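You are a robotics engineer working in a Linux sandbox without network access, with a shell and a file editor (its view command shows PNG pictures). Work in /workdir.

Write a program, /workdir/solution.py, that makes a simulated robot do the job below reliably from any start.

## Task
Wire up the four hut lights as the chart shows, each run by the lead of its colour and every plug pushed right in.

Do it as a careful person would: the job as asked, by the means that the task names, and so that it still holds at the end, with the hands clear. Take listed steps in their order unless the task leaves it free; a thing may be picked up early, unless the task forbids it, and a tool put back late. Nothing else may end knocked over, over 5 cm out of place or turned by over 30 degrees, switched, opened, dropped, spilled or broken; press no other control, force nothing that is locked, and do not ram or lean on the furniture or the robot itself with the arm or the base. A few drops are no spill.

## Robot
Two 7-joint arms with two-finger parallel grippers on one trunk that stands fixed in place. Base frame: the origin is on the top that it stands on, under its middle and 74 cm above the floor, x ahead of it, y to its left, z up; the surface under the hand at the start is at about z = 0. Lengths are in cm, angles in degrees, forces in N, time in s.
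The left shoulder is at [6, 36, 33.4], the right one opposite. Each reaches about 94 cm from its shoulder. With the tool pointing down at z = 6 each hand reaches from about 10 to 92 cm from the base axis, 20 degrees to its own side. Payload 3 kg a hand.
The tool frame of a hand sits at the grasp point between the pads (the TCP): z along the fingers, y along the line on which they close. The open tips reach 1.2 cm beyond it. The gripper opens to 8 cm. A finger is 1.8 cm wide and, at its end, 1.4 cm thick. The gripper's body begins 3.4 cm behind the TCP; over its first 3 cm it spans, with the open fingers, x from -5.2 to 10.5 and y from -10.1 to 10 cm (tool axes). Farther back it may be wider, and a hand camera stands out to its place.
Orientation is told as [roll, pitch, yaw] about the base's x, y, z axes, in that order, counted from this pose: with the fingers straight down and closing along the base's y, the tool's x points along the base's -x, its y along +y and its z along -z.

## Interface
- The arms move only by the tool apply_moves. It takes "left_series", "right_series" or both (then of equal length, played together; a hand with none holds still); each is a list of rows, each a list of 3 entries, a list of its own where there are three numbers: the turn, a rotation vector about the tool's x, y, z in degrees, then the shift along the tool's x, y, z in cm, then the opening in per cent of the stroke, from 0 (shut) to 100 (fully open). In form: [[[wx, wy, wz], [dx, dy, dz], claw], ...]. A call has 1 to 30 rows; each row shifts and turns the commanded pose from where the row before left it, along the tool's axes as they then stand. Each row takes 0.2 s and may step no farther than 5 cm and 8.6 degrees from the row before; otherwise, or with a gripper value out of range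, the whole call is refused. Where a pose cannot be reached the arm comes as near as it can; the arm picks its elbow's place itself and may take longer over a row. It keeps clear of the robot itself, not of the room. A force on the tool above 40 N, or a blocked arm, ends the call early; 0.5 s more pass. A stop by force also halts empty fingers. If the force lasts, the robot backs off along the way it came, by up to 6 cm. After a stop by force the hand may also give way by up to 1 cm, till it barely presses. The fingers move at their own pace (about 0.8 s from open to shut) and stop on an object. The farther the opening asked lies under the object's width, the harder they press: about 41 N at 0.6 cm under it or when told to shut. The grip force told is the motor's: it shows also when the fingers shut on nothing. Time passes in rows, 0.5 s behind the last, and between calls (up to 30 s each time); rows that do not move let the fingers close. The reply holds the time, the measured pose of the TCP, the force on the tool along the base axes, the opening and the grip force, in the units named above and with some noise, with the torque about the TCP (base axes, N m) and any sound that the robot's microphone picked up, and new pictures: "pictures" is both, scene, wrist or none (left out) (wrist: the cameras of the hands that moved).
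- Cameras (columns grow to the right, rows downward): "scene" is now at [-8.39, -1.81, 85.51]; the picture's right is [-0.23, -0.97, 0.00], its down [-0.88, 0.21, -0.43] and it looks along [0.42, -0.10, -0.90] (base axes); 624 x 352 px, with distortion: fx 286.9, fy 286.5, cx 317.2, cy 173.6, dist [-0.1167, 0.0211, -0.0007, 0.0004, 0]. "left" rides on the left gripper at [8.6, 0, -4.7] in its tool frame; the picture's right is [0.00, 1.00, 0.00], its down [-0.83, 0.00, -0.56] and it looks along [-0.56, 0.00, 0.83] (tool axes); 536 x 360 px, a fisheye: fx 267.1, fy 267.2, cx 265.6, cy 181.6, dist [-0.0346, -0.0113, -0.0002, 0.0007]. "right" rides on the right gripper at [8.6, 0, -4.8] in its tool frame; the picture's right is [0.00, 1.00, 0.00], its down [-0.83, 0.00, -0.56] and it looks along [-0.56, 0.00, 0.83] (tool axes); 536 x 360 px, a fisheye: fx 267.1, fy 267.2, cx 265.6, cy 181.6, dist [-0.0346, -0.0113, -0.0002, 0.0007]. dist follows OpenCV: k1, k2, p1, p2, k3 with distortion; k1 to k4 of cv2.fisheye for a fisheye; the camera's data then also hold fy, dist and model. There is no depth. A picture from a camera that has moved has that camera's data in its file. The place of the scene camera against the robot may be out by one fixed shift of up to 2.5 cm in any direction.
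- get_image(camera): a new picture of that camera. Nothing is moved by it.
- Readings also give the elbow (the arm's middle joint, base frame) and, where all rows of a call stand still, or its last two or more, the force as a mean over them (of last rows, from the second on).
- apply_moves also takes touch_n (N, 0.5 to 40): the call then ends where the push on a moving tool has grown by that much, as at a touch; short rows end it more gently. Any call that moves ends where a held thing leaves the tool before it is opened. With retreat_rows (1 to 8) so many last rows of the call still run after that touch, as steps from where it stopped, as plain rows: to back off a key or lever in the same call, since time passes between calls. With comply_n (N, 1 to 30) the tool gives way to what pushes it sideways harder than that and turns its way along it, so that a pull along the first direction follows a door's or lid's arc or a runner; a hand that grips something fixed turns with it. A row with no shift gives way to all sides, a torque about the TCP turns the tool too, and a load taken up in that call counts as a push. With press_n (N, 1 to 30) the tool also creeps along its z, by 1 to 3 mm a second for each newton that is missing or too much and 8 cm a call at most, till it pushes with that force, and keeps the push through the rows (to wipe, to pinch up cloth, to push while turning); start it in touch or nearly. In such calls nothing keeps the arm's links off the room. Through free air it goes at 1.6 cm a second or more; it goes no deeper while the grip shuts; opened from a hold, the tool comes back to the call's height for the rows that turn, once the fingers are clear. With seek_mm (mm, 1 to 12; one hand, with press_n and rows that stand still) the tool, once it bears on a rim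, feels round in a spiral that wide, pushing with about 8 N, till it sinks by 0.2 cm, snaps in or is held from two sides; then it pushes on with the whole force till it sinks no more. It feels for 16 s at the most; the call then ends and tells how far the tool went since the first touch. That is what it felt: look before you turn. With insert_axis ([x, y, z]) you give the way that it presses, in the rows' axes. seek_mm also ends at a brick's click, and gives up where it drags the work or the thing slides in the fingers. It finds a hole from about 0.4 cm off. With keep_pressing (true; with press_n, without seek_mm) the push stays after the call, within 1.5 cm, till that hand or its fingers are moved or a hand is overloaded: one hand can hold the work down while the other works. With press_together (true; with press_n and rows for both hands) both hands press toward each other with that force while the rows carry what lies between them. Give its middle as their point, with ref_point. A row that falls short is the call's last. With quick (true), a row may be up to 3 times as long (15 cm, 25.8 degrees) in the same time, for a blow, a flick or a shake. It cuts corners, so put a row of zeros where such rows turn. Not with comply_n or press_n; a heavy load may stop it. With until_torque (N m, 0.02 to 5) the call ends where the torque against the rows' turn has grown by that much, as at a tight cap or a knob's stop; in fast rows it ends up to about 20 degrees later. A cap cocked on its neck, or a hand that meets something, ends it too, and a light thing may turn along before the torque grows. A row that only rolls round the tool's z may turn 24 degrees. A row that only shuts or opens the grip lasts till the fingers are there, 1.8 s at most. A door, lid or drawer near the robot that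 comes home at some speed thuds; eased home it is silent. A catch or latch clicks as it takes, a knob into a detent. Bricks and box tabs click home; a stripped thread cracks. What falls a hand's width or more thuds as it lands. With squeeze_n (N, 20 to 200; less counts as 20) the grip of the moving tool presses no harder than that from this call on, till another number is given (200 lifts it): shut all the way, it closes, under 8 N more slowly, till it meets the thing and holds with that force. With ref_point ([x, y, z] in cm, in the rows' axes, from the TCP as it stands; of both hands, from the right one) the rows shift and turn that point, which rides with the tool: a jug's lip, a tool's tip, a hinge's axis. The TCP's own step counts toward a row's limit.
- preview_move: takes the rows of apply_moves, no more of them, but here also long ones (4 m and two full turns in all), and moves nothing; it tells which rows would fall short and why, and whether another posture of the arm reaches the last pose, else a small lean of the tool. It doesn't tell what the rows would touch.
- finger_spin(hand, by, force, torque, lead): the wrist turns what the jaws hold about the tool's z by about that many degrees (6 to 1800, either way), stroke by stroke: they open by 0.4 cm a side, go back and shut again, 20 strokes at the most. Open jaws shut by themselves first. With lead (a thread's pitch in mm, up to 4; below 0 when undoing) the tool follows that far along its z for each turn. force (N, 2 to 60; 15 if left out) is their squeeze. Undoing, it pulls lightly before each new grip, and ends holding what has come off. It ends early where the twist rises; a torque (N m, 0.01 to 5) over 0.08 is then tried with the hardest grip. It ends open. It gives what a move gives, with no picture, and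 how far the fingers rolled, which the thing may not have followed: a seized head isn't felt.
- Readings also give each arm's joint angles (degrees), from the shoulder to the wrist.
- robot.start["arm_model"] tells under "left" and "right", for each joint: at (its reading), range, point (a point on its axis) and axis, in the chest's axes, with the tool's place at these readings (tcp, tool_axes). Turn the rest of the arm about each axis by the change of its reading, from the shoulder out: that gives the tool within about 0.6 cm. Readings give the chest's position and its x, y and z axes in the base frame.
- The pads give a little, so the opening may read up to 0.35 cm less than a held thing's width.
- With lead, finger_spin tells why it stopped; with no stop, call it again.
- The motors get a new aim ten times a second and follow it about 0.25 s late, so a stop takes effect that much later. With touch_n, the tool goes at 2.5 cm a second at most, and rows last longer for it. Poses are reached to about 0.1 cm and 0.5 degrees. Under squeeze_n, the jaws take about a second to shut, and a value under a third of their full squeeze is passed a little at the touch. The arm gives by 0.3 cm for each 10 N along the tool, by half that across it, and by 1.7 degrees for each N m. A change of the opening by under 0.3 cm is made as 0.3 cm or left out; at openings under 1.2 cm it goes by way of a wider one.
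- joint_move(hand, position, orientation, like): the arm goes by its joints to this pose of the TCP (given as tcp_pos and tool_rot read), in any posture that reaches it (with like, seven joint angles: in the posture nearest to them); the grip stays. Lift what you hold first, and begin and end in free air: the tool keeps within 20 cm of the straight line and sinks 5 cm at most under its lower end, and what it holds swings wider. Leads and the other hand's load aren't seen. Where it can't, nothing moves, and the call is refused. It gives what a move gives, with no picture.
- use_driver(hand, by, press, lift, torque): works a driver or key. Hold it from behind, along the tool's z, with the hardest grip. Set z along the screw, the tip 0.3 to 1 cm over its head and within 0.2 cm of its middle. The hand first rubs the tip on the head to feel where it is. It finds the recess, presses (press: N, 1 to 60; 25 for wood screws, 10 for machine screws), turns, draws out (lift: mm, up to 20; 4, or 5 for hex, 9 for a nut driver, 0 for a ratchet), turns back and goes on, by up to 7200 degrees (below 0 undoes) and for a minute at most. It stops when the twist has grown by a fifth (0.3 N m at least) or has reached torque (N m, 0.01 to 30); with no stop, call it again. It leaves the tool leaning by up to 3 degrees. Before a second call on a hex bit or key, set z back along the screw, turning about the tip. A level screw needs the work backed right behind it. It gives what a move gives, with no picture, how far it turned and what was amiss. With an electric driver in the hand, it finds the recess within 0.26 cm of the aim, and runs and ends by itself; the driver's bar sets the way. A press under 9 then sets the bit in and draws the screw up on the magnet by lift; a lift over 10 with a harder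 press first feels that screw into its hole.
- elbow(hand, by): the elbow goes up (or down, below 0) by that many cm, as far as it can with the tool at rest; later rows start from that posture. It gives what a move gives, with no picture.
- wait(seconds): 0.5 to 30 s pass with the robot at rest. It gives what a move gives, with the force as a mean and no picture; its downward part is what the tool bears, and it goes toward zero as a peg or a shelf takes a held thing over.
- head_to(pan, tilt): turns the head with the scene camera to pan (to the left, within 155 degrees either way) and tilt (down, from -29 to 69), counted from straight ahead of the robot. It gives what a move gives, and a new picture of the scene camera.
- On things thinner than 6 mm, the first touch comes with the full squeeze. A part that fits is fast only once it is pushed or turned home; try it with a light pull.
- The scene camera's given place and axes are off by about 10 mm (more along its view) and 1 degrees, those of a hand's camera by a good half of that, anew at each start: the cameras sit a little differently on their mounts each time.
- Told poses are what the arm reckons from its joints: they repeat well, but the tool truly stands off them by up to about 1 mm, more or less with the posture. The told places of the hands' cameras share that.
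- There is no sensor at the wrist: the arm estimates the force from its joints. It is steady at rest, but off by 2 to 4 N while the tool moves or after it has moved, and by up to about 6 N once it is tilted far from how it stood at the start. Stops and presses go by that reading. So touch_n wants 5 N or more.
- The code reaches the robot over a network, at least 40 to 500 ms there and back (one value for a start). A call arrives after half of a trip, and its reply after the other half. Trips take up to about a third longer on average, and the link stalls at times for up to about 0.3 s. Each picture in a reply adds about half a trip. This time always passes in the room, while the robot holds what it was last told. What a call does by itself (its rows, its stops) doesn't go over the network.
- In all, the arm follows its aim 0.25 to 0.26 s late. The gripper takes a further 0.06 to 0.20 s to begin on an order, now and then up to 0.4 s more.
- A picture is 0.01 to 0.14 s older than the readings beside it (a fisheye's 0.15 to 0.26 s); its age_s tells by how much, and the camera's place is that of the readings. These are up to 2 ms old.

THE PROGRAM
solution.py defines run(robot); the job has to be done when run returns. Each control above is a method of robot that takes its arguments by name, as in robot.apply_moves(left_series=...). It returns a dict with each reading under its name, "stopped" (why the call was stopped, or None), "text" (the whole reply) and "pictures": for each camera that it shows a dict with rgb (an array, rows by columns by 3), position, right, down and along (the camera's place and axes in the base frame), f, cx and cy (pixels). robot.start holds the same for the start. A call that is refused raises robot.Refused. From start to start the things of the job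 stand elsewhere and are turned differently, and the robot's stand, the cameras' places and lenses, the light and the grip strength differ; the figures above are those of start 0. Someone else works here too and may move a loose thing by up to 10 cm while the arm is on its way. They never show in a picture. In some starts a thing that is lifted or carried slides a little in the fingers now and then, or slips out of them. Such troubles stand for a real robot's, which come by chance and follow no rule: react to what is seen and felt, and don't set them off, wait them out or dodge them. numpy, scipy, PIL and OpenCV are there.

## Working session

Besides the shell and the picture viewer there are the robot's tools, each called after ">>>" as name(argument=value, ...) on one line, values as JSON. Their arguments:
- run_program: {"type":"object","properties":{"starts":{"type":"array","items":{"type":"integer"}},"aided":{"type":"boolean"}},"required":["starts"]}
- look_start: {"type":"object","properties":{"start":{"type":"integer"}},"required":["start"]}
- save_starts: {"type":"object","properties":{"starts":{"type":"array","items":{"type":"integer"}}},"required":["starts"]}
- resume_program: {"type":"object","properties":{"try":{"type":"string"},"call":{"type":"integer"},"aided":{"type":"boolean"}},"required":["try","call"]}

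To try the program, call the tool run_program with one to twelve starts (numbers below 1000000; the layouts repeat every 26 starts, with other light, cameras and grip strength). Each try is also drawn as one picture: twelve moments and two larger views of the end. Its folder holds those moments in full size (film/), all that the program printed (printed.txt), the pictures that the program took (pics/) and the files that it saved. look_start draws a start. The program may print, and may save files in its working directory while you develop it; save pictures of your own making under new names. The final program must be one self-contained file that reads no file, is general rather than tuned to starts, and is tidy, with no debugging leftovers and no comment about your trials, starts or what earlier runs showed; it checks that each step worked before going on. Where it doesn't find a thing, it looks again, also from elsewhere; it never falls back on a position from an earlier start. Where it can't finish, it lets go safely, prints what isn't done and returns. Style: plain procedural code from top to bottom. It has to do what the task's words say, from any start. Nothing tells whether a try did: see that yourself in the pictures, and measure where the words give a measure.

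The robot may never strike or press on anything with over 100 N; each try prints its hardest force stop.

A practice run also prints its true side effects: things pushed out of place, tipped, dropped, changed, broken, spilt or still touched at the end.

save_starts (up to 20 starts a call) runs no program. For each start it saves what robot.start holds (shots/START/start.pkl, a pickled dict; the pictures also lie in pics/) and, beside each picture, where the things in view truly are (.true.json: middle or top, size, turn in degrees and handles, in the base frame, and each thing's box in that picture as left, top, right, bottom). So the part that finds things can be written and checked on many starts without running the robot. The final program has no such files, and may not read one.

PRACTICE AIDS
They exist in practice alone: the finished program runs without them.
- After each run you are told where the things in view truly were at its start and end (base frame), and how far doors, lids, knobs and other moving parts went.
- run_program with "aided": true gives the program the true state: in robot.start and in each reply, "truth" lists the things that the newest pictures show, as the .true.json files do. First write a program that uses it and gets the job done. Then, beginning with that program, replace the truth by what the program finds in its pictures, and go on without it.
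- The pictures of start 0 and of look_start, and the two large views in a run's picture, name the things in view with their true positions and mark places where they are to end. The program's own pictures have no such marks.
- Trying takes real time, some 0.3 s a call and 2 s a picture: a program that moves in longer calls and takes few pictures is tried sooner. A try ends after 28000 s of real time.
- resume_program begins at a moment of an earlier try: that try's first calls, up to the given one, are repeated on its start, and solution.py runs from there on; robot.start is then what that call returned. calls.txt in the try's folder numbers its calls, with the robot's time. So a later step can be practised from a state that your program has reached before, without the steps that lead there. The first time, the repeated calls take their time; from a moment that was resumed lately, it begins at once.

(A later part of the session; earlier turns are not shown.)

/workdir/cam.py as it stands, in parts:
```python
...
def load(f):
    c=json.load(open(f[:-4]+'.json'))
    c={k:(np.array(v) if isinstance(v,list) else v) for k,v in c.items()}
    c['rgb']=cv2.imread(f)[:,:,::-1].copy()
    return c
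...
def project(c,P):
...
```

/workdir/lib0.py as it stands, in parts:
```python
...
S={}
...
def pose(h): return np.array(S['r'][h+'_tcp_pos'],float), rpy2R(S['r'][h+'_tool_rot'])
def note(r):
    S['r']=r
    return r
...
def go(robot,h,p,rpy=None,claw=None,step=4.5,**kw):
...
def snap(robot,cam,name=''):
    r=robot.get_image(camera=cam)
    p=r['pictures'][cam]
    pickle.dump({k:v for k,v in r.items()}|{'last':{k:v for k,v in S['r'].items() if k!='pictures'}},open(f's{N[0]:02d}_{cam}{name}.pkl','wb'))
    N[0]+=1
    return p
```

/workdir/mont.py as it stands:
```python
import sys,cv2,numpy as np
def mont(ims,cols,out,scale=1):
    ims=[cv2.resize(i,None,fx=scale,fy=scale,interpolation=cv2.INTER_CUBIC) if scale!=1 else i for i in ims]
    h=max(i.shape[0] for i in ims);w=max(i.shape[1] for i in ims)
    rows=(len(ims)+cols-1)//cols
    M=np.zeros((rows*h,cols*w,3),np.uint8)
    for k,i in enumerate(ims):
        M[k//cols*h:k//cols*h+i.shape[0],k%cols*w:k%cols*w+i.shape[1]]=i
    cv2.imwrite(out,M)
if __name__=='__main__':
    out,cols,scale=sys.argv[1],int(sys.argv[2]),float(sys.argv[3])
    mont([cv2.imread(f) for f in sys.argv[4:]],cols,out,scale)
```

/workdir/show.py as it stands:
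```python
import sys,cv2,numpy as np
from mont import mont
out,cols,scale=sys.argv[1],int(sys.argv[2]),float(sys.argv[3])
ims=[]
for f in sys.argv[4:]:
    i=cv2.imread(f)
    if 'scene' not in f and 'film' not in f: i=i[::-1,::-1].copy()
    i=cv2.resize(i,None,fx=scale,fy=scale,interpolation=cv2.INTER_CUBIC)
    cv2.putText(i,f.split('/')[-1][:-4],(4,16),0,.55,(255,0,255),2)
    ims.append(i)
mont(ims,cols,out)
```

View /workdir/v/a.png

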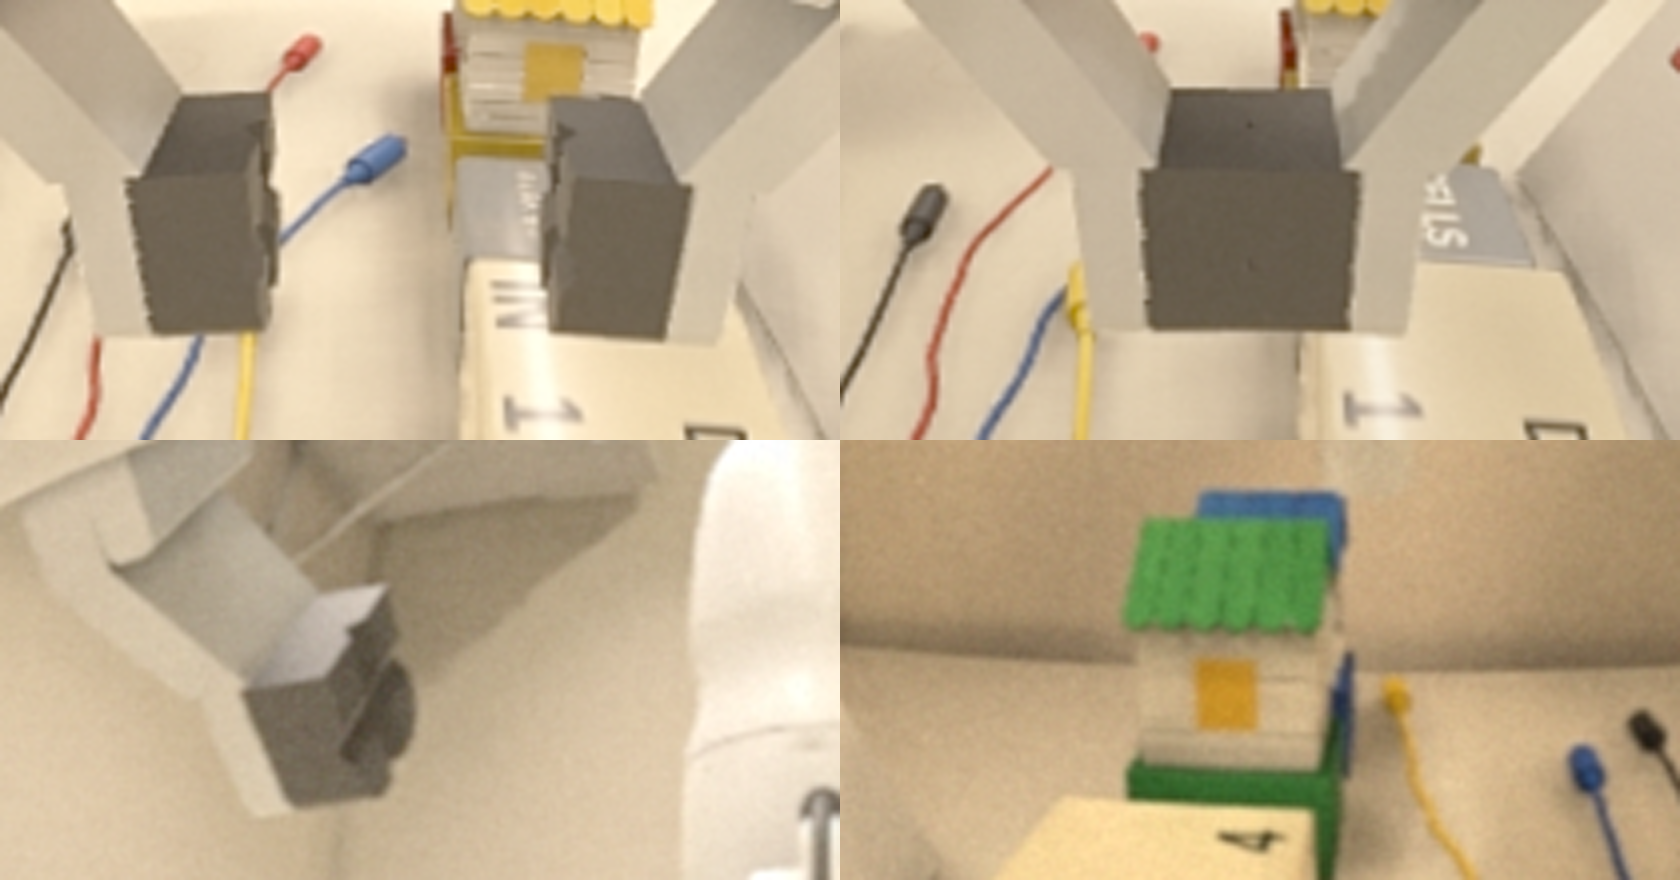

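```bash
cd /workdir; cat > ex.py <<'E'
def Rt(yaw,tilt): return [0,-tilt,yaw]
def truth(r,name,side):
    T=[t for t in r['truth'] if t['name']==name]
    return T
def run(robot):
    note(robot.start)
    print(robot.start['truth'][:3])
    go(robot,'left',[45,10,36],[0,0,0])
    for p,r in (([30,11,14],[0,-10,0]),([32,11,6],[0,-30,0]),([34,8,5],[0,-30,20]),([34,14,5],[0,-30,-20]),([34,11,8],[20,-20,0]),([34,11,8],[-20,-20,0]),([35,11.4,4],[0,-30,0]),([35,2,4],[0,-30,0]),([33,-5,5],[0,-30,0]),([33,-10,8],[0,-10,0])):
        go(robot,'left',p,r); robot.wait(seconds=.5); snap(robot,'left')
    go(robot,'left',[26,5,12],[0,-10,45],claw=40)
    go(robot,'left',[26.1,8.2,8],[0,-30,90]); snap(robot,'left')
    go(robot,'left',[26.1,8.2,3],[0,-30,90]); snap(robot,'left')
    r=go(robot,'left',[26.1,8.2,0.5],[0,-30,90],touch_n=6); snap(robot,'left')
    print(r['text'])
    p,R=pose('left')
    go(robot,'left',p+[0,0,.15],[0,-30,90]); snap(robot,'left')
    r=note(robot.apply_moves(left_series=[[[0,0,0],[0,0,0],0]])); S['leftclaw']=0; print(r['text']); snap(robot,'left')
    go(robot,'left',[26.1,8.2,6],[0,-30,90]); snap(robot,'left')
    go(robot,'left',[30,11.4,5],[0,-30,0]); snap(robot,'left'); snap(robot,'scene')
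    r=go(robot,'left',[35,11.4,3.2],[0,-30,0]); snap(robot,'left')
    print(robot.get_image(camera='left')['truth'])
E
cat lib0.py ex.py > solution.py
```

```text
(no output)
```

>>> run_program(starts=[0], aided=true)

```text
start 0: the program ran to its end; ended at 47 s after 50 calls; force stops 0; side effects: none; picture: runs/005_start0/film.png
truly, at the start (base frame, cm): black lead middle [26.6, -17.6, 0.3]; black plug middle [26.1, 8.9, 0.7], turned 180.0 degrees; black plug middle [26.4, -44.0, 0.7], turned -1.0 degrees; yellow lead middle [35.3, -24.1, 0.3]; yellow plug middle [33.1, 2.4, 0.7], turned 3.0 degrees; yellow plug middle [37.6, -50.7, 0.7], turned -173.0 degrees; blue lead middle [31.3, -12.9, 0.3]; blue plug middle [36.8, 12.6, 0.7], turned 157.0 degrees; blue plug middle [29.9, -39.5, 0.7], turned -21.0 degrees; red lead middle [28.5, 0.0, 0.3]; red plug middle [32.7, 26.2, 0.7], turned -26.0 degrees; red plug middle [24.4, -26.2, 0.7], turned 178.0 degrees; green lead middle [21.1, -14.3, 0.3]; green plug middle [19.6, 12.3, 0.7], turned -2.0 degrees; green plug middle [22.6, -40.8, 0.7], turned -171.0 degrees; wiring chart middle [60.2, -7.2, 13.3], turned -85.0 degrees
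truly, at the end (base frame, cm): black lead middle [26.6, -17.6, 0.3]; black plug middle [26.1, 8.9, 0.7], turned 180.0 degrees; black plug middle [26.4, -44.0, 0.7], turned -1.0 degrees; yellow lead middle [35.3, -24.1, 0.3]; yellow plug middle [33.1, 2.4, 0.7], turned 3.0 degrees; yellow plug middle [37.6, -50.7, 0.7], turned -173.0 degrees; blue lead middle [31.3, -12.9, 0.3]; blue plug middle [36.8, 12.6, 0.7], turned 157.0 degrees; blue plug middle [29.9, -39.5, 0.7], turned -21.0 degrees; red lead middle [28.5, 0.0, 0.3]; red plug middle [32.7, 26.2, 0.7], turned -26.0 degrees; red plug middle [24.4, -26.2, 0.7], turned 178.0 degrees; green lead middle [21.1, -14.3, 0.3]; green plug middle [22.6, -40.8, 0.7], turned -171.0 degrees; wiring chart middle [60.2, -7.2, 13.3], turned -85.0 degrees
 gap 0.0 J [-36.0, -47.6, 106.7, 146.7, 39.8, 57.0, 118.5] None t 41.5
left go [30.  11.4  5. ] [0, -30, 0] -> [30.0, 11.37, 4.97] [0.0, -30.3, -0.2] F [1.0, -0.3, 0.5] gap 0.0 J [-67.6, -31.1, 139.9, 169.6, 26.1, -23.4, 52.8] None t 44.6
left go [35.  11.4  3.2] [0, -30, 0] -> [34.96, 11.39, 3.24] [0.0, -30.1, 0.1] F [1.3, 0.7, 0.5] gap 0.0 J [-81.9, -35.8, 142.4, 163.9, 15.7, -26.3, 53.5] None t 46.8
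[{'name': 'black lead', 'centre': [26.6, -17.6, 0.3], 'corners': [[26.0, 6.8, 0.7], [26.4, -41.9, 0.7], [26.4, -41.9, 0.7], [26.0, 6.8, 0.7]], 'top_z': 0.7}, {'name': 'black plug', 'centre': [26.1, 8.9, 0.7], 'size': [1.4, 1.4, 4.6], 'yaw': 180.0, 'tilt': 90, 'foot_top_z': [-0.1, 1.5]}, {'name': 'black plug', 'centre': [26.4, -44.0, 0.7], 'size': [1.4, 1.4, 4.6], 'yaw': -1.0, 'tilt': 90, 'foot_top_z': [-0.1, 1.5]}, {'name': 'yellow lead', 'centre': [35.3, -24.1, 0.3], 'corners': [[33.3, 0.3, 0.7], [37.5, -48.6, 0.7], [37.5, -48.6, 0.7], [33.3, 0.3, 0.7]], 'top_z': 0.7}, {'name': 'yellow plug', 'centre': [33.1, 2.4, 0.7], 'size': [1.4, 1.4, 4.6], 'yaw': 3.0, 'tilt': 90, 'foot_top_z': [0.0, 1.4]}, {'name': 'yellow plug', 'centre': [37.6, -50.7, 0.7], 'size': [1.4, 1.4, 4.6], 'yaw': -173.0, 'tilt': 90, 'foot_top_z': [0.0, 1.4]}, {'name': 'blue lead', 'centre': [31.3, -12.9, 0.3], 'corners': [[30.0, -37.4, 0.7], [30.0, -37.4, 0.7], [35.8, 10.7, 0.7], [35.8, 10.7, 0.7]], 'top_z': 0.7}, {'name': 'blue plug', 'centre': [36.8, 12.6, 0.7], 'size': [1.4, 1.4, 4.6], 'yaw': 157.0, 'tilt': 90, 'foot_top_z': [0.0, 1.4]}, {'name': 'blue plug', 'centre': [29.9, -39.5, 0.7], 'size': [1.4, 1.4, 4.6], 'yaw': -21.0, 'tilt': 90, 'foot_top_z': [0.0, 1.4]}, {'name': 'red lead', 'centre': [28.5, 0.0, 0.3], 'corners': [[24.7, -24.1, 0.7], [24.7, -24.1, 0.7], [32.3, 24.1, 0.7], [32.3, 24.1, 0.7]], 'top_z': 0.7}, {'name': 'red plug', 'centre': [32.7, 26.2, 0.7], 'size': [1.4, 1.4, 4.6], 'yaw': -26.0, 'tilt': 90, 'foot_top_z': [0.0, 1.4]}, {'name': 'red plug', 'centre': [24.4, -26.2, 0.7], 'size': [1.4, 1.4, 4.6], 'yaw': 178.0, 'tilt': 90, 'foot_top_z': [0.0, 1.4]}, {'name': 'green lead', 'centre': [21.1, -14.3, 0.3], 'corners': [[19.8, 10.2, 0.7], [22.5, -38.7, 0.7], [22.5, -38.7, 0.7], [19.8, 10.2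, 0.7]], 'top_z': 0.7}, {'name': 'green plug', 'centre': [22.6, -40.8, 0.7], 'size': [1.4, 1.4, 4.6], 'yaw': -171.0, 'tilt': 90, 'foot_top_z': [0.0, 1.4]}, {'name': 'wiring chart', 'centre': [60.2, -7.2, 13.3], 'size': [42.0, 19.3, 26.5], 'yaw': -85.0, 'tilt': 0, 'foot_top_z': [0.0, 26.5]}]
```

```bash
cd /workdir; grep -E "^left go" runs/005_start0/printed.txt | cut -c1-260; P=runs/005_start0/pics; ls $P/*.png | xargs -n1 basename | tr '\n' ' '; python3 show.py v/a.png 4 0.88 $(ls $P/*left.png | grep -v 000_ | head -16)
```

```text
left go [45 10 36] [0, 0, 0] -> [45.08, 9.86, 36.08] [0.0, 0.0, 0.0] F [-0.3, 1.0, 0.1] gap 8.0 J [28.8, -14.6, 4.6, 130.3, 1.3, 64.3, 32.7] None t 2.4
left go [30 11 14] [0, -10, 0] -> [30.02, 11.1, 13.97] [-0.2, -10.1, 0.1] F [0.9, 0.5, -0.4] gap 8.0 J [26.1, -13.0, 22.4, 170.1, -9.4, 15.3, 57.4] None t 4.2
left go [32 11  6] [0, -30, 0] -> [32.05, 10.93, 6.0] [0.3, -29.8, -0.2] F [0.9, 1.1, 0.8] gap 8.0 J [-60.9, -33.1, 124.6, 169.1, 4.2, -19.8, 66.8] None t 8.1
left go [34  8  5] [0, -30, 20] -> [33.88, 8.15, 4.99] [0.0, -30.0, 20.2] F [0.6, 0.8, 0.2] gap 8.0 J [-57.8, -37.3, 124.9, 158.9, 14.1, -0.7, 79.1] None t 11.5
left go [34 14  5] [0, -30, -20] -> [33.96, 12.41, 5.06] [0.1, -30.2, -9.7] F [0.6, 0.2, 1.6] gap 8.0 J [-80.4, -33.5, 136.2, 169.1, 3.6, -33.0, 51.6] None t 14.6
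left go [34 11  8] [20, -20, 0] -> [34.08, 11.0, 8.02] [19.9, -19.7, 0.0] F [0.4, -0.3, 0.4] gap 8.0 J [-48.4, -34.0, 111.1, 157.3, 16.2, 20.7, 51.3] None t 17.3
left go [34 11  8] [-20, -20, 0] -> [33.97, 10.93, 8.02] [-17.5, -20.3, -0.1] F [-0.1, 0.8, 0.3] gap 8.0 J [-120.2, -16.4, 159.8, 170.5, -10.9, -33.0, 49.0] None t 20.4
left go [35.  11.4  4. ] [0, -30, 0] -> [34.97, 11.49, 3.98] [0.1, -29.8, -0.1] F [0.2, 0.1, 1.1] gap 8.0 J [-82.6, -33.3, 143.0, 164.5, 18.8, -25.5, 49.3] None t 23.1
left go [35  2  4] [0, -30, 0] -> [35.08, 1.93, 3.97] [0.2, -29.8, -0.1] F [1.4, 1.0, 1.0] gap 8.0 J [-69.7, -38.3, 138.0, 151.6, 25.7, -10.4, 51.0] None t 25.8
left go [33 -5  5] [0, -30, 0] -> [32.94, -5.03, 5.03] [0.0, -30.2, 0.5] F [-0.7, 1.3, 0.4] gap 8.0 J [-57.9, -43.2, 131.6, 143.2, 28.7, 1.7, 55.4] None t 28.2
left go [ 33 -10   8] [0, -10, 0] -> [33.03, -9.92, 8.04] [-0.3, -10.1, -0.2] F [-0.2, 1.6, -0.5] gap 8.0 J [-74.2, -30.3, 139.4, 132.7, 27.4, 21.6, 44.4] None t 30.9
left go [26  5 12] [0, -10, 45] -> [26.0, 5.0, 11.98] [-0.2, -9.9, 45.2] F [0.9, 0.4, -0.5] gap 3.18 J [-19.9, -20.8, 88.6, 159.4, 26.0, 27.5, 89.3] None t 34.0
left go [26.1  8.2  8. ] [0, -30, 90] -> [26.13, 8.06, 8.26] [0.8, -29.1, 86.7] F [-0.2, 0.0, 1.1] gap 3.18 J [-35.9, -47.6, 106.5, 146.7, 39.7, 57.2, 118.7] None t 36.0
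left go [26.1  8.2  3. ] [0, -30, 90] -> [26.12, 8.03, 8.19] [0.9, -29.0, 86.6] F [0.0, 1.1, 0.6] gap 3.18 J [-36.1, -47.6, 106.7, 146.7, 39.8, 57.0, 118.5] None t 37.1
left go [26.1  8.2  0.5] [0, -30, 90] -> [26.11, 8.03, 8.19] [0.9, -29.0, 86.6] F [0.2, 0.9, 0.6] gap 3.18 J [-36.0, -47.6, 106.7, 146.8, 39.8, 57.0, 118.5] None t 38.1
left go [26.11  8.03  8.34] [0, -30, 90] -> [26.11, 8.03, 8.19] [0.9, -29.0, 86.6] F [0.1, 1.0, 0.5] gap 3.18 J [-36.0, -47.6, 106.7, 146.7, 39.8, 57.0, 118.5] None t 39.1
left go [26.1  8.2  6. ] [0, -30, 90] -> [26.11, 8.03, 8.19] [0.9, -29.0, 86.6] F [0.0, 0.9, 0.6] gap 0.0 J [-36.0, -47.6, 106.7, 146.7, 39.8, 57.0, 118.5] None t 41.5
left go [30.  11.4  5. ] [0, -30, 0] -> [30.0, 11.37, 4.97] [0.0, -30.3, -0.2] F [1.0, -0.3, 0.5] gap 0.0 J [-67.6, -31.1, 139.9, 169.6, 26.1, -23.4, 52.8] None t 44.6
left go [35.  11.4  3.2] [0, -30, 0] -> [34.96, 11.39, 3.24] [0.0, -30.1, 0.1] F [1.3, 0.7, 0.5] gap 0.0 J [-81.9, -35.8, 142.4, 163.9, 15.7, -26.3, 53.5] None t 46.8
000_left.png 000_right.png 000_scene.png 005_left.png 008_left.png 012_left.png 015_left.png 019_left.png 022_left.png 026_left.png 029_left.png 033_left.png 036_left.png 040_left.png 042_left.png 044_left.png 047_left.png 049_left.png 051_left.png 054_left.png 055_scene.png 057_left.png 058_left.png 
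```

View /workdir/v/a.png

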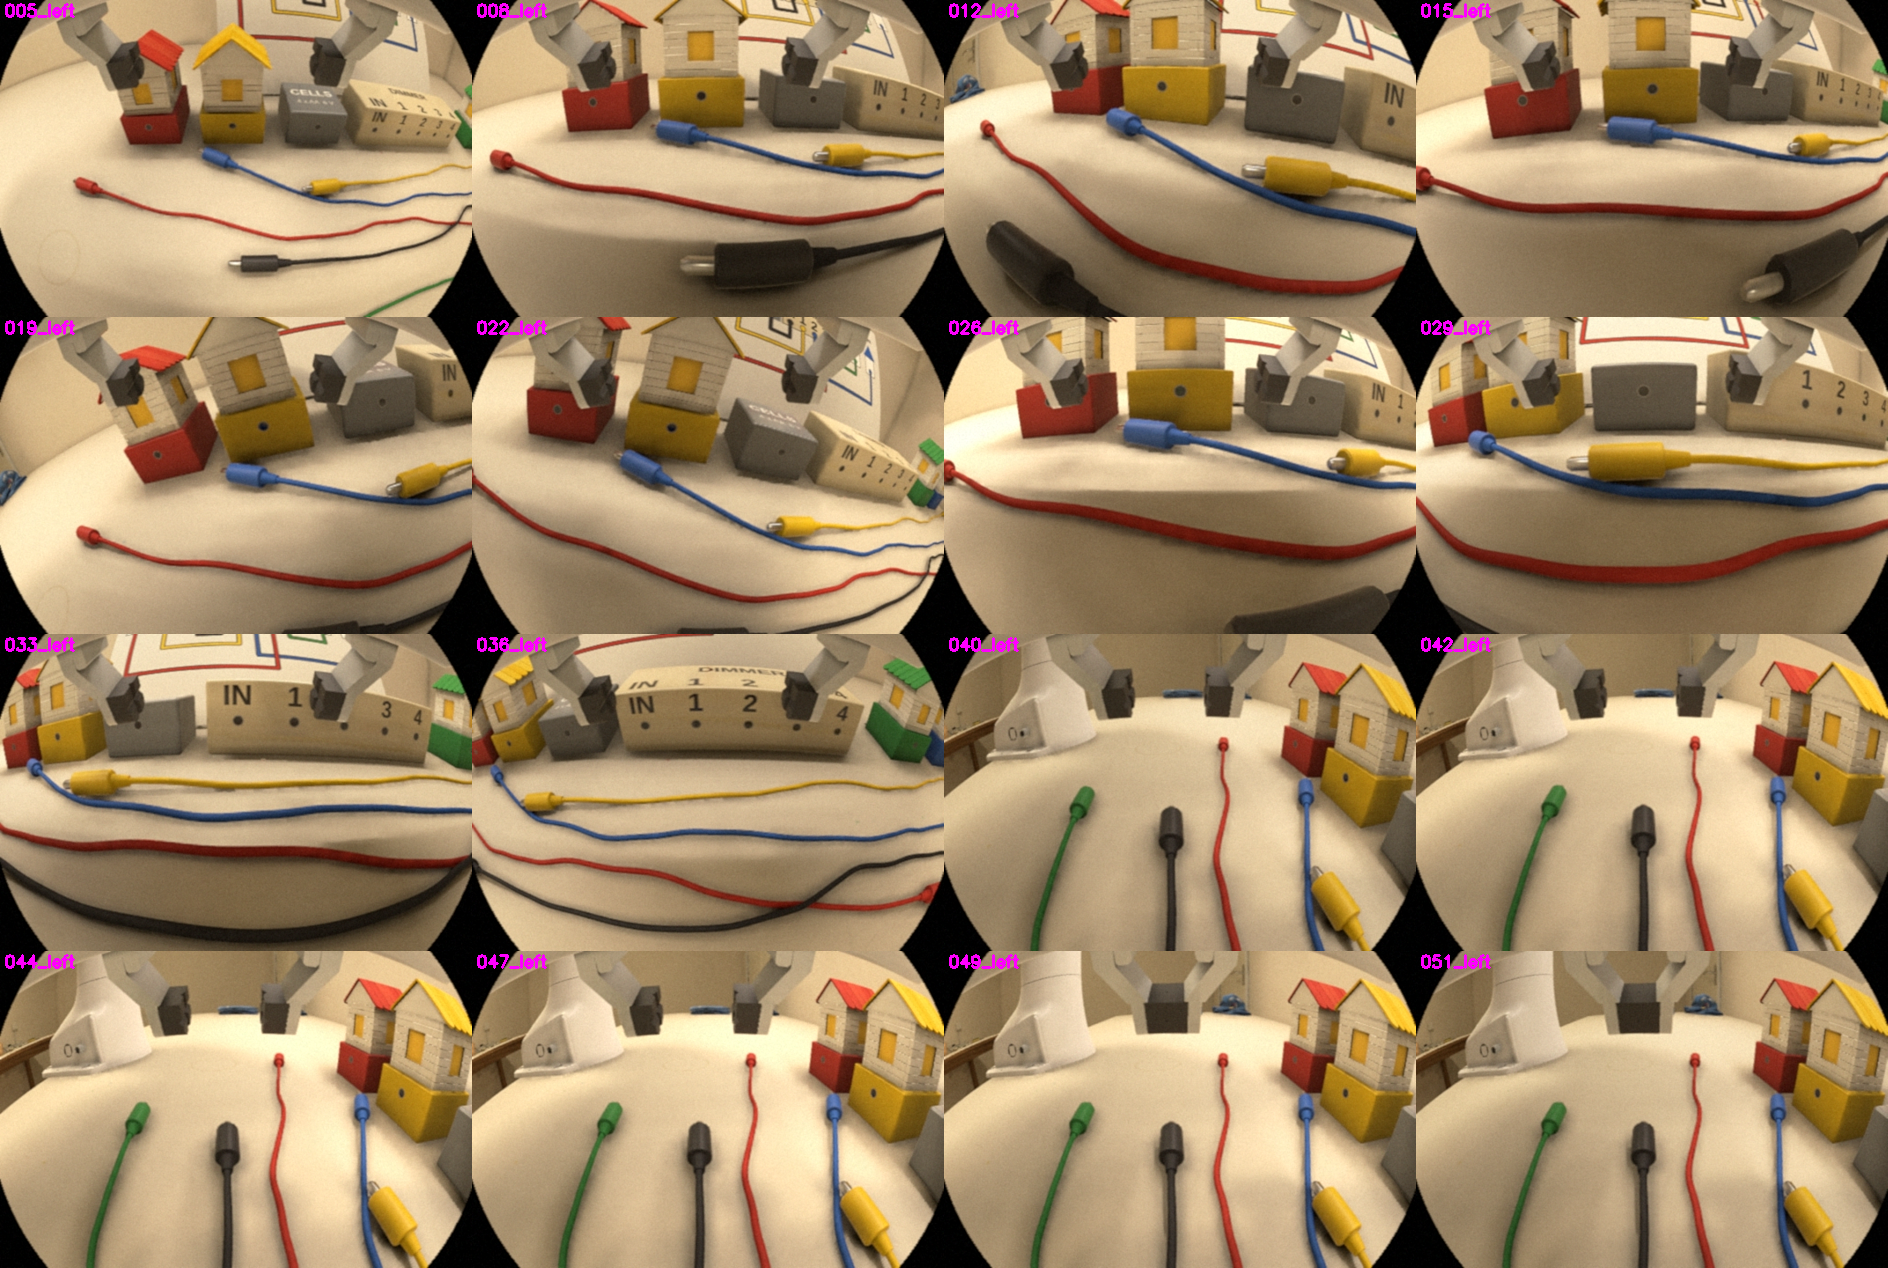

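```bash
cd /workdir; grep -A22 "26.1  8.2  0.5" runs/005_start0/printed.txt | cut -c1-600 | tail -22; grep -vE "^(left|right|chest|head|t:|\[)" runs/005_start0/printed.txt | cut -c1-600
cat > kin.py <<'E'
import numpy as np, pickle
from scipy.spatial.transform import Rotation as Rot
R0=np.diag([-1.,1.,-1.])
def rpy2R(r): return Rot.from_euler('xyz',r,degrees=True).as_matrix()@R0
def R2rpy(R): return Rot.from_matrix(R@R0).as_euler('xyz',degrees=True)
def rodr(a,t):
    K=np.array([[0,-a[2],a[1]],[a[2],0,-a[0]],[-a[1],a[0],0]])
    return np.eye(3)+np.sin(t)*K+(1-np.cos(t))*K@K
def fk(m,q,chest):
    R=np.eye(3);p=np.array(chest,float);P=[];A=[];Rs=[]
    for i in range(7):
        a=np.array(m['axis'][i]);a/=np.linalg.norm(a);c=np.array(m['point'][i])
        P.append(R@c+p);A.append(R@a)
        Q=rodr(a,np.radians(q[i]-m['at'][i]))
        p=p+R@(c-Q@c);R=R@Q;Rs.append(R)
    return R@np.array(m['tcp'])+p,R@np.array(m['tool_axes']).T,np.array(P),np.array(A)
if __name__=='__main__':
    np.set_printoptions(precision=2,suppress=True)
    for s in (0,7):
      d=pickle.load(open(f'shots/{s}/start.pkl','rb'))
      for h in ('left','right'):
        m=d['arm_model'][h]
        p,R,P,A=fk(m,np.zeros(7),d['chest position'])
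        print(h,p,R.round(3).tolist(),P.round(2).tolist(),A.round(3).tolist(),m['range'],sep='\n')
    d=pickle.load(open(f'shots/0/start.pkl','rb'))
    for q in ([-57.8, -37.3, 124.9, 158.9, 14.1, -0.7, 79.1],[-120.2, -16.4, 159.8, 170.5, -10.9, -33.0, 49.0]):
        p,R,P,A=fk(d['arm_model']['left'],q,d['chest position']);print(p,R2rpy(R),P.round(1).tolist())
E
python3 kin.py
```

```text
t: 38.1
left_tcp_pos: [26.11, 8.03, 8.19]
left_tool_rot: [0.9, -29.0, 86.6]
left_contact_force: [0.2, 0.9, 0.6]
left_moment: [-0.2, -0.06, 0.14]
left_finger_gap: 3.18
left_gripper_force: 0.0
left_joint angles: [-36.0, -47.6, 106.7, 146.8, 39.8, 57.0, 118.5]
left_elbow: [-9.49, 14.91, 52.98]
left hand out of reach, approached as far as the arm can: row 1 (row 1: the arm would meet the robot's body; short by 3.8 cm and 2.0 degrees)
right_tcp_pos: [48.08, -45.03, 33.08]
right_tool_rot: [0.0, 0.0, 0.1]
right_contact_force: [0.6, 2.4, 1.0]
right_moment: [-0.12, -0.04, -0.25]
right_finger_gap: 8.0
right_gripper_force: 0.0
right_joint angles: [-11.6, -20.1, -0.5, 140.2, -0.2, 60.0, -12.0]
right_elbow: [2.9, -35.39, 65.88]
left joints allow a turn about the tool's z of: [360.0, 0.0]
chest position: [0.01, -0.01, 33.4]
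chest axes: [[1.0, 0.0, 0.0], [0.0, 1.0, 0.0], [0.0, 0.0, 1.0]]
head pan, tilt: [-13.3, 64.7]
left
[ -2.81  35.98 124.1 ]
[[1.0, -0.0, 0.0], [0.0, 1.0, 0.0], [-0.0, -0.0, 1.0]]
[[6.01, 35.99, 33.4], [6.01, 35.99, 33.4], [6.01, 35.99, 65.0], [14.26, 35.99, 65.0], [6.0, 35.99, 103.39], [6.0, 35.99, 103.39], [-2.81, 35.99, 114.1]]
[[0.0, 0.0, -1.0], [0.0, 1.0, 0.0], [0.0, 0.0, -1.0], [-0.0, 1.0, 0.0], [0.0, 0.0, -1.0], [-0.0, 1.0, -0.0], [-0.0, -0.0, -1.0]]
[[-164.0, 164.0], [-99.0, 99.0], [-164.0, 164.0], [6.0, 174.0], [-164.0, 164.0], [-33.0, 179.0], [-209.0, 119.0]]
right
[ -2.79 -36.   124.1 ]
[[1.0, -0.0, 0.0], [0.0, 1.0, 0.0], [-0.0, -0.0, 1.0]]
[[6.01, -36.01, 33.4], [6.01, -36.01, 33.4], [6.01, -36.01, 65.0], [14.26, -36.01, 65.0], [6.01, -36.0, 103.41], [6.01, -36.0, 103.41], [-2.79, -36.01, 114.1]]
[[0.0, 0.0, 1.0], [0.0, 1.0, 0.0], [-0.0, 0.0, 1.0], [0.0, 1.0, -0.0], [-0.0, 0.0, 1.0], [0.0, 1.0, -0.0], [0.0, 0.0, 1.0]]
[[-164.0, 164.0], [-99.0, 99.0], [-164.0, 164.0], [6.0, 174.0], [-164.0, 164.0], [-33.0, 179.0], [-209.0, 119.0]]
left
[ -2.79  36.02 124.1 ]
[[1.0, 0.0, -0.0], [-0.0, 1.0, -0.0], [0.0, 0.0, 1.0]]
[[6.01, 36.02, 33.4], [6.01, 36.02, 33.4], [6.01, 36.02, 65.01], [14.26, 36.02, 65.0], [6.01, 36.02, 103.4], [6.01, 36.02, 103.4], [-2.79, 36.02, 114.1]]
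[[0.0, 0.0, -1.0], [-0.0, 1.0, 0.0], [-0.0, -0.0, -1.0], [0.0, 1.0, 0.0], [0.0, 0.0, -1.0], [0.0, 1.0, 0.0], [0.0, 0.0, -1.0]]
[[-164.0, 164.0], [-99.0, 99.0], [-164.0, 164.0], [6.0, 174.0], [-164.0, 164.0], [-33.0, 179.0], [-209.0, 119.0]]
right
[ -2.78 -35.97 124.1 ]
[[1.0, -0.0, -0.0], [0.0, 1.0, 0.0], [0.0, -0.0, 1.0]]
[[6.01, -35.98, 33.4], [6.01, -35.98, 33.4], [6.02, -35.98, 65.01], [14.26, -35.98, 65.0], [6.02, -35.98, 103.4], [6.02, -35.98, 103.4], [-2.79, -35.98, 114.1]]
[[0.0, 0.0, 1.0], [-0.0, 1.0, 0.0], [0.0, -0.0, 1.0], [-0.0, 1.0, -0.0], [-0.0, 0.0, 1.0], [-0.0, 1.0, -0.0], [-0.0, 0.0, 1.0]]
[[-164.0, 164.0], [-99.0, 99.0], [-164.0, 164.0], [6.0, 174.0], [-164.0, 164.0], [-33.0, 179.0], [-209.0, 119.0]]
[33.93  8.1   5.  ] [ -0.06 -30.03  20.23] [[6.0, 36.0, 33.4], [6.0, 36.0, 33.4], [-4.2, 19.8, 58.5], [-0.5, 13.0, 55.7], [19.9, 12.2, 22.1], [19.9, 12.2, 22.1], [29.2, 6.4, 13.7]]
[33.92 10.89  8.  ] [-17.42 -20.21  -0.12] [[6.0, 36.0, 33.4], [6.0, 36.0, 33.4], [10.5, 28.3, 63.7], [16.7, 23.3, 61.5], [22.4, 23.5, 22.7], [22.4, 23.5, 22.7], [30.6, 13.9, 17.0]]
```

```bash
cd /workdir; python3 -c "
from cam import *
from mont import mont
k=4
X,Y=np.meshgrid(np.arange(75,-15,-1/k),np.arange(45,-75,-1/k),indexing='ij')
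ims=[]
for s in range(26):
    c=load(f'shots/{s}/pics/000_scene.png')
    m=project(c,np.stack([X,Y,0*X],-1)).astype(np.float32)
    im=cv2.remap(c['rgb'][:,:,::-1],m[...,0],m[...,1],cv2.INTER_CUBIC).copy()
    for y in (-60,-40,0,20): cv2.line(im,((45-y)*k,0),((45-y)*k,999),(255,255,0),1)
    for x in (0,40): cv2.line(im,(0,(75-x)*k),(999,(75-x)*k),(255,255,0),1)
    cv2.putText(im,str(s),(5,20),0,.7,(0,0,255),2)
    ims.append(im[40:])
mont([ims[i] for i in (0,1,2,3,4,5,8,9,12,13,15,19,21,22,23,25)],4,'v/a.png')
"

```

```text
(no output)
```

View /workdir/v/a.png

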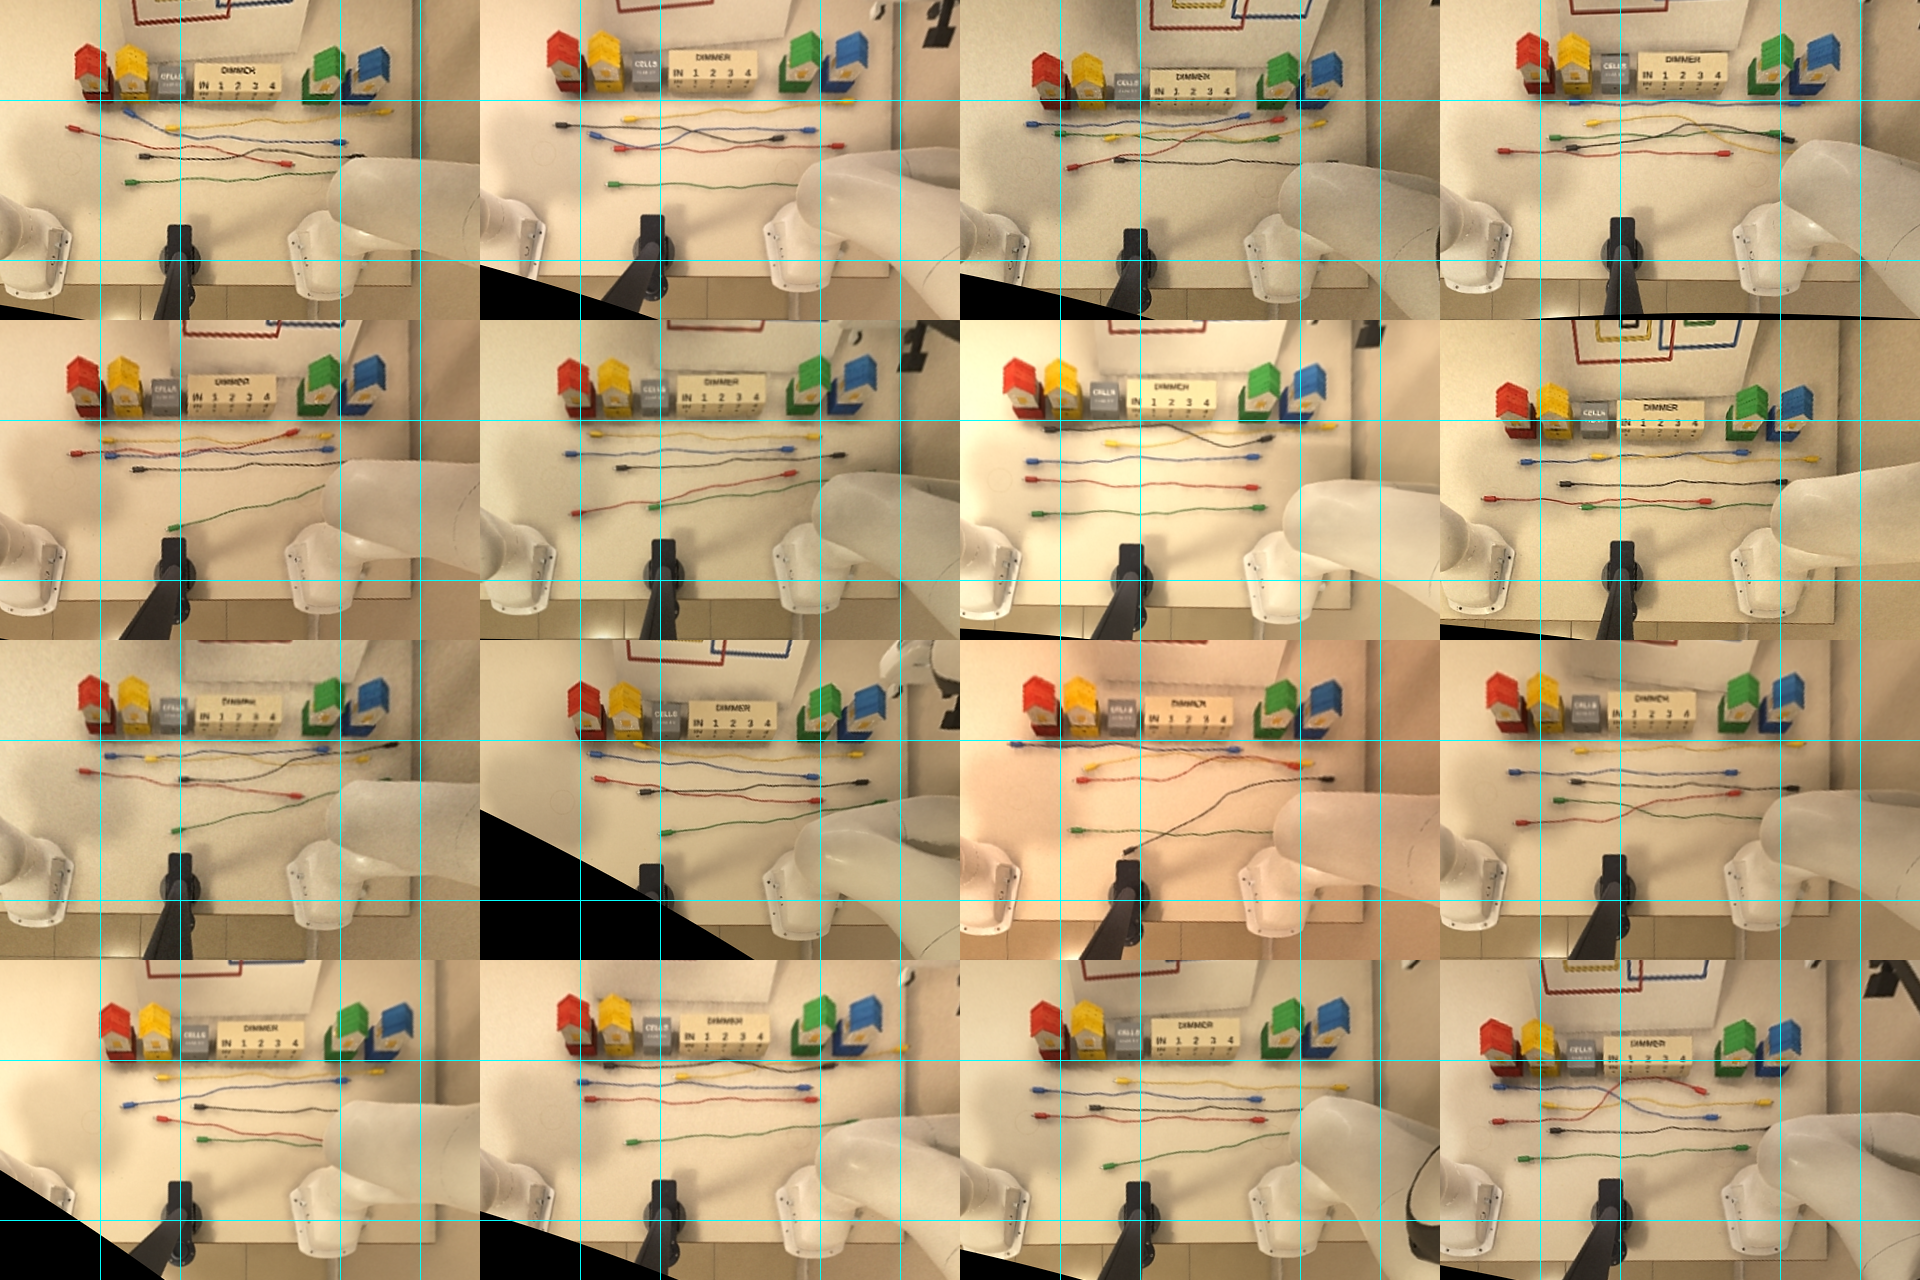

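```bash
cd /workdir; cat > ik.py <<'E'
import numpy as np
from scipy.spatial.transform import Rotation as Rot
R0=np.diag([-1.,1.,-1.])
def rpy2R(r): return Rot.from_euler('xyz',r,degrees=True).as_matrix()@R0
def R2rpy(R): return Rot.from_matrix(R@R0).as_euler('xyz',degrees=True)
def toolR(yaw,tilt,roll=0):
    return (Rot.from_euler('z',yaw,degrees=True)*Rot.from_euler('x',roll,degrees=True)*Rot.from_euler('y',-tilt,degrees=True)).as_matrix()@R0
SH={'left':np.array([6,36,33.4]),'right':np.array([6,-36,33.4])}
SG={'left':np.array([-1,1,-1,1,-1,1,-1.]),'right':np.ones(7)}
LO=np.array([-164,-99,-164,6,-164,-33,-209.]);HI=np.array([164,99,164,174,164,179,119.])
UP=np.array([8.25,0,31.6]);FO=np.array([-8.25,0,38.4]);HA=np.array([-8.8,0,20.7])
def rz(t):
    c,s=np.cos(t),np.sin(t);M=np.zeros(t.shape+(3,3));M[...,0,0]=c;M[...,1,1]=c;M[...,0,1]=-s;M[...,1,0]=s;M[...,2,2]=1;return M
def ry(t):
    c,s=np.cos(t),np.sin(t);M=np.zeros(t.shape+(3,3));M[...,0,0]=c;M[...,2,2]=c;M[...,0,2]=s;M[...,2,0]=-s;M[...,1,1]=1;return M
def frames(h,q):
    t=np.radians(np.atleast_2d(q)*SG[h]);R=[rz(t[:,0])]
    for i in range(1,7): R.append(R[-1]@(ry if i%2 else rz)(t[:,i]))
    S=np.broadcast_to(SH[h],(len(t),3));E=S+R[2]@UP;W=E+R[3]@FO;T=W+R[5]@HA
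    return R,[S,S,S,E,W,W,T]
def ik(h,p,Rt,step=2):
    q7=np.radians(np.arange(LO[6],HI[6],step))*SG[h][6]
    R6=Rt@rz(-q7);d=p-R6@HA-SH[h]
    a,b=np.hypot(UP[0],UP[2]),np.hypot(FO[0],FO[2])
    c=((d*d).sum(1)-a*a-b*b)/(2*a*b);ok=abs(c)<1
    q7,R6,d,c=q7[ok],R6[ok],d[ok],c[ok]
    q4=np.arccos(c)+np.arctan2(UP[0],UP[2])-np.arctan2(FO[0],FO[2])
    v=ry(-q4)@UP+FO;u=np.einsum('nji,nj->ni',R6,d)
    s=-u[:,1]/v[:,0];ok=abs(s)<1
    q7,R6,q4,v,u,s=[np.concatenate([x[ok]]*2) for x in (q7,R6,q4,v,u,s)]
    q5=np.arcsin(s);n=len(s)//2;q5[n:]=np.pi-q5[n:]
    q6=np.arctan2(v[:,0]*np.cos(q5),v[:,2])-np.arctan2(u[:,0],u[:,2])
    R3=R6@ry(-q6)@rz(-q5)@ry(-q4)
    q1=np.arctan2(R3[:,1,2],R3[:,0,2]);q2=np.arccos(np.clip(R3[:,2,2],-1,1));q3=np.arctan2(R3[:,2,1],-R3[:,2,0])
    Q=np.degrees(np.concatenate([np.stack([q1,q2,q3,q4,q5,q6,q7],1),np.stack([q1+np.pi,-q2,q3+np.pi,q4,q5,q6,q7],1)]))*SG[h]
    Q=(Q-LO)%360+LO
    return Q[(Q<=HI).all(1)]
BALLS=[(0,0,0,-24,7.5),(0,0,0,-16,6.5),(0,0,0,-8,6.5),(1,0,-6,0,6.5),(1,0,6,0,6.5),(2,0,0,8,6.3),(2,0,0,15,6.3),(2,0,0,22,6.3),(2,4,3,27,6.3),
 (3,0,-5.5,0,6.3),(3,0,5.5,0,6.3),(3,-4,-3,4,6.3),(4,0,0,-31,6.2),(4,0,0,-26,6.2),(4,0,0,-21,6.2),(4,0,6,-17,4.5),(4,0,8,-12,3.8),(4,0,8,-7,4),(4,0,8,0,5.2),(4,0,3,0,5.2),
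 (5,0,-1,0,5.3),(5,-8.8,0,-4,4.8),(5,-8.8,0,0,4.8),(5,-8.8,0,6,4.6)]
def balls(h,q):
    R,O=frames(h,q)
    return np.stack([O[k]+R[k]@np.array([x,y,z],float) for k,x,y,z,r in BALLS],1),np.array([b[4] for b in BALLS])
def clear(h,Q,wall):
    P,r=balls(h,Q)
    w=(P[...,1]-r-wall).min(1)
    pole=(np.hypot(P[...,0]+2,P[...,1])-r-6).min(1)
    tab=(P[:,3:,2]-r[3:]).min(1)
    D=np.linalg.norm(P[:,:5,None]-P[:,None,15:],axis=-1)-r[:5,None]-r[15:]
    return np.stack([w,pole,tab,D.min((1,2))],1)
def best(h,p,R,wall):
    Q=ik(h,np.array(p,float),R,1)
    if not len(Q): return None,-99,None
    c=clear(h,Q,wall);m=np.minimum(Q-LO,HI-Q).min(1)
    sc=np.minimum(c.min(1),m/2)
    i=sc.argmax();return Q[i],sc[i],c[i]
if __name__=='__main__':
    np.set_printoptions(precision=1,suppress=True,linewidth=200)
    q=np.array([-57.8, -37.3, 124.9, 158.9, 14.1, -0.7, 79.1]);R,O=frames('left',q);print(O[6],R2rpy(R[6][0]))
    Q=ik('left',O[6][0],R[6][0],1);print(len(Q),Q[abs(Q-q).max(1).argmin()]);R2,O2=frames('left',Q);print(abs(O2[6]-O[6]).max(),abs(R2[6]-R[6]).max())
    for x in (32.5,38.5):
      for y in (-38,-44,-50):
        for roll in (-15,0,15):
            print('R',x,y,roll,*best('right',[x,y,3.2],toolR(0,30,roll),y-15.5))
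    for h in ('left','right'):
      for x in (32.5,38.5):
        print(h,x,[(y,round(float(best(h,[x,y,3.2],toolR(0,30),-55)[1]),1)) for y in range(30,-45,-6)])
E
python3 ik.py
```

```text
[[33.9  8.1  5. ]] [ -0.1 -30.   20.2]
397 [-57.8 -37.3 124.9 158.9  14.2  -0.7  79. ]
5.684341886080802e-14 1.2212453270876722e-15
R 32.5 -38 -15 [  29.6   10.4  -27.1  168.1 -158.1   28.9 -202. ] 2.9253947673528273 [ 5.3 18.7 10.9  3.4]
R 32.5 -38 0 [  94.8   40.3  -62.4  171.5  157.7   38.6 -113. ] 0.9732970511588404 [10.   1.3 11.3  1. ]
R 32.5 -38 15 [   8.8    9.1  -15.3  169.1  144.7   32.7 -146. ] 2.4500977044780115 [ 2.5 18.4 10.9  4.8]
R 32.5 -44 -15 [  90.8   51.6  -57.3  169.1  163.4   35.  -119. ] 0.27570280094295185 [14.2  0.5 10.9  1.5]
R 32.5 -44 0 [  15.9   11.2  -28.9  166.3  156.2   28.  -167. ] 3.826307847167101 [ 4.5 18.4 11.3  4.2]
R 32.5 -44 15 [   7.7   10.8  -27.   167.4  129.    34.8 -142. ] 3.2693863346448353 [ 3.3 18.4 10.9  6.8]
R 32.5 -50 -15 [  69.5   46.   -61.7  167.9  157.9   41.3 -138. ] 2.9907473715233808 [14.2 11.4 10.9  3. ]
R 32.5 -50 0 [   8.9   13.5  -33.1  163.5  141.2   29.4 -162. ] 5.238343855992184 [ 5.4 18.4 11.3  6.5]
R 32.5 -50 15 [  24.9   19.3  -53.2  164.7  115.7   44.5 -134. ] 4.674954094365873 [ 4.9 18.5 10.9  9.3]
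R 38.5 -38 -15 [  29.    15.5  -26.9  158.  -157.9   22.9 -202. ] 3.0464050002541967 [ 5.3 18.7 10.9  9.2]
R 38.5 -38 0 [-103.2  -33.5  121.3  161.   152.8   31.2 -123. ] 5.514489648608788 [ 9.6  9.5 11.3  5.5]
R 38.5 -38 15 [-136.8  -17.6  137.5  161.7  139.6   35.  -129. ] 5.16364645936229 [ 5.2 19.4 10.9  7.6]
R 38.5 -44 -15 [  83.5   53.1  -59.   160.1  155.4   31.9 -117. ] 4.285864104031077 [14.2  4.5 10.9  5.9]
R 38.5 -44 0 [-135.7  -21.9  132.6  158.8  149.1   28.6 -145. ] 7.302173613676342 [ 8.8 19.4 11.3  7.3]
R 38.5 -44 15 [-116.1  -40.1  113.5  163.6  129.4   57.3 -112. ] 5.1636464593622975 [ 5.2 14.5 10.9  9.4]
R 38.5 -50 -15 [  74.5   58.8  -61.3  160.5  150.6   42.2 -119. ] 6.707514719333005 [14.2  8.3 10.9  7.3]
R 38.5 -50 0 [  31.2   22.7  -46.2  156.7  138.    31.2 -145. ] 8.639581084661103 [ 8.8 18.8 11.3  9.8]
R 38.5 -50 15 [-146.1  -26.8  124.9  157.9  117.4   47.2 -124. ] 5.1636464593622975 [ 5.2 18.9 10.9 12.9]
left 32.5 [(30, 2.4), (24, 5.8), (18, 9.0), (12, 9.5), (6, 5.5), (0, 1.0), (-6, 0.5), (-12, 0.2), (-18, 0.5), (-24, 1.9), (-30, 3.0), (-36, 4.8), (-42, -99.0)]
left 38.5 [(30, 5.0), (24, 7.2), (18, 11.0), (12, 10.0), (6, 5.5), (0, 3.5), (-6, 2.5), (-12, 2.5), (-18, 3.1), (-24, 4.5), (-30, 5.8), (-36, 7.5), (-42, -99.0)]
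right 32.5 [(30, 3.0), (24, 1.9), (18, 0.5), (12, 0.2), (6, 0.5), (0, 1.0), (-6, 5.5), (-12, 9.5), (-18, 9.0), (-24, 5.8), (-30, 2.4), (-36, 0.8), (-42, 2.4)]
right 38.5 [(30, 5.8), (24, 4.5), (18, 3.1), (12, 2.5), (6, 2.5), (0, 2.7), (-6, 5.5), (-12, 10.0), (-18, 9.3), (-24, 6.7), (-30, 3.0), (-36, 5.4), (-42, 6.4)]
```

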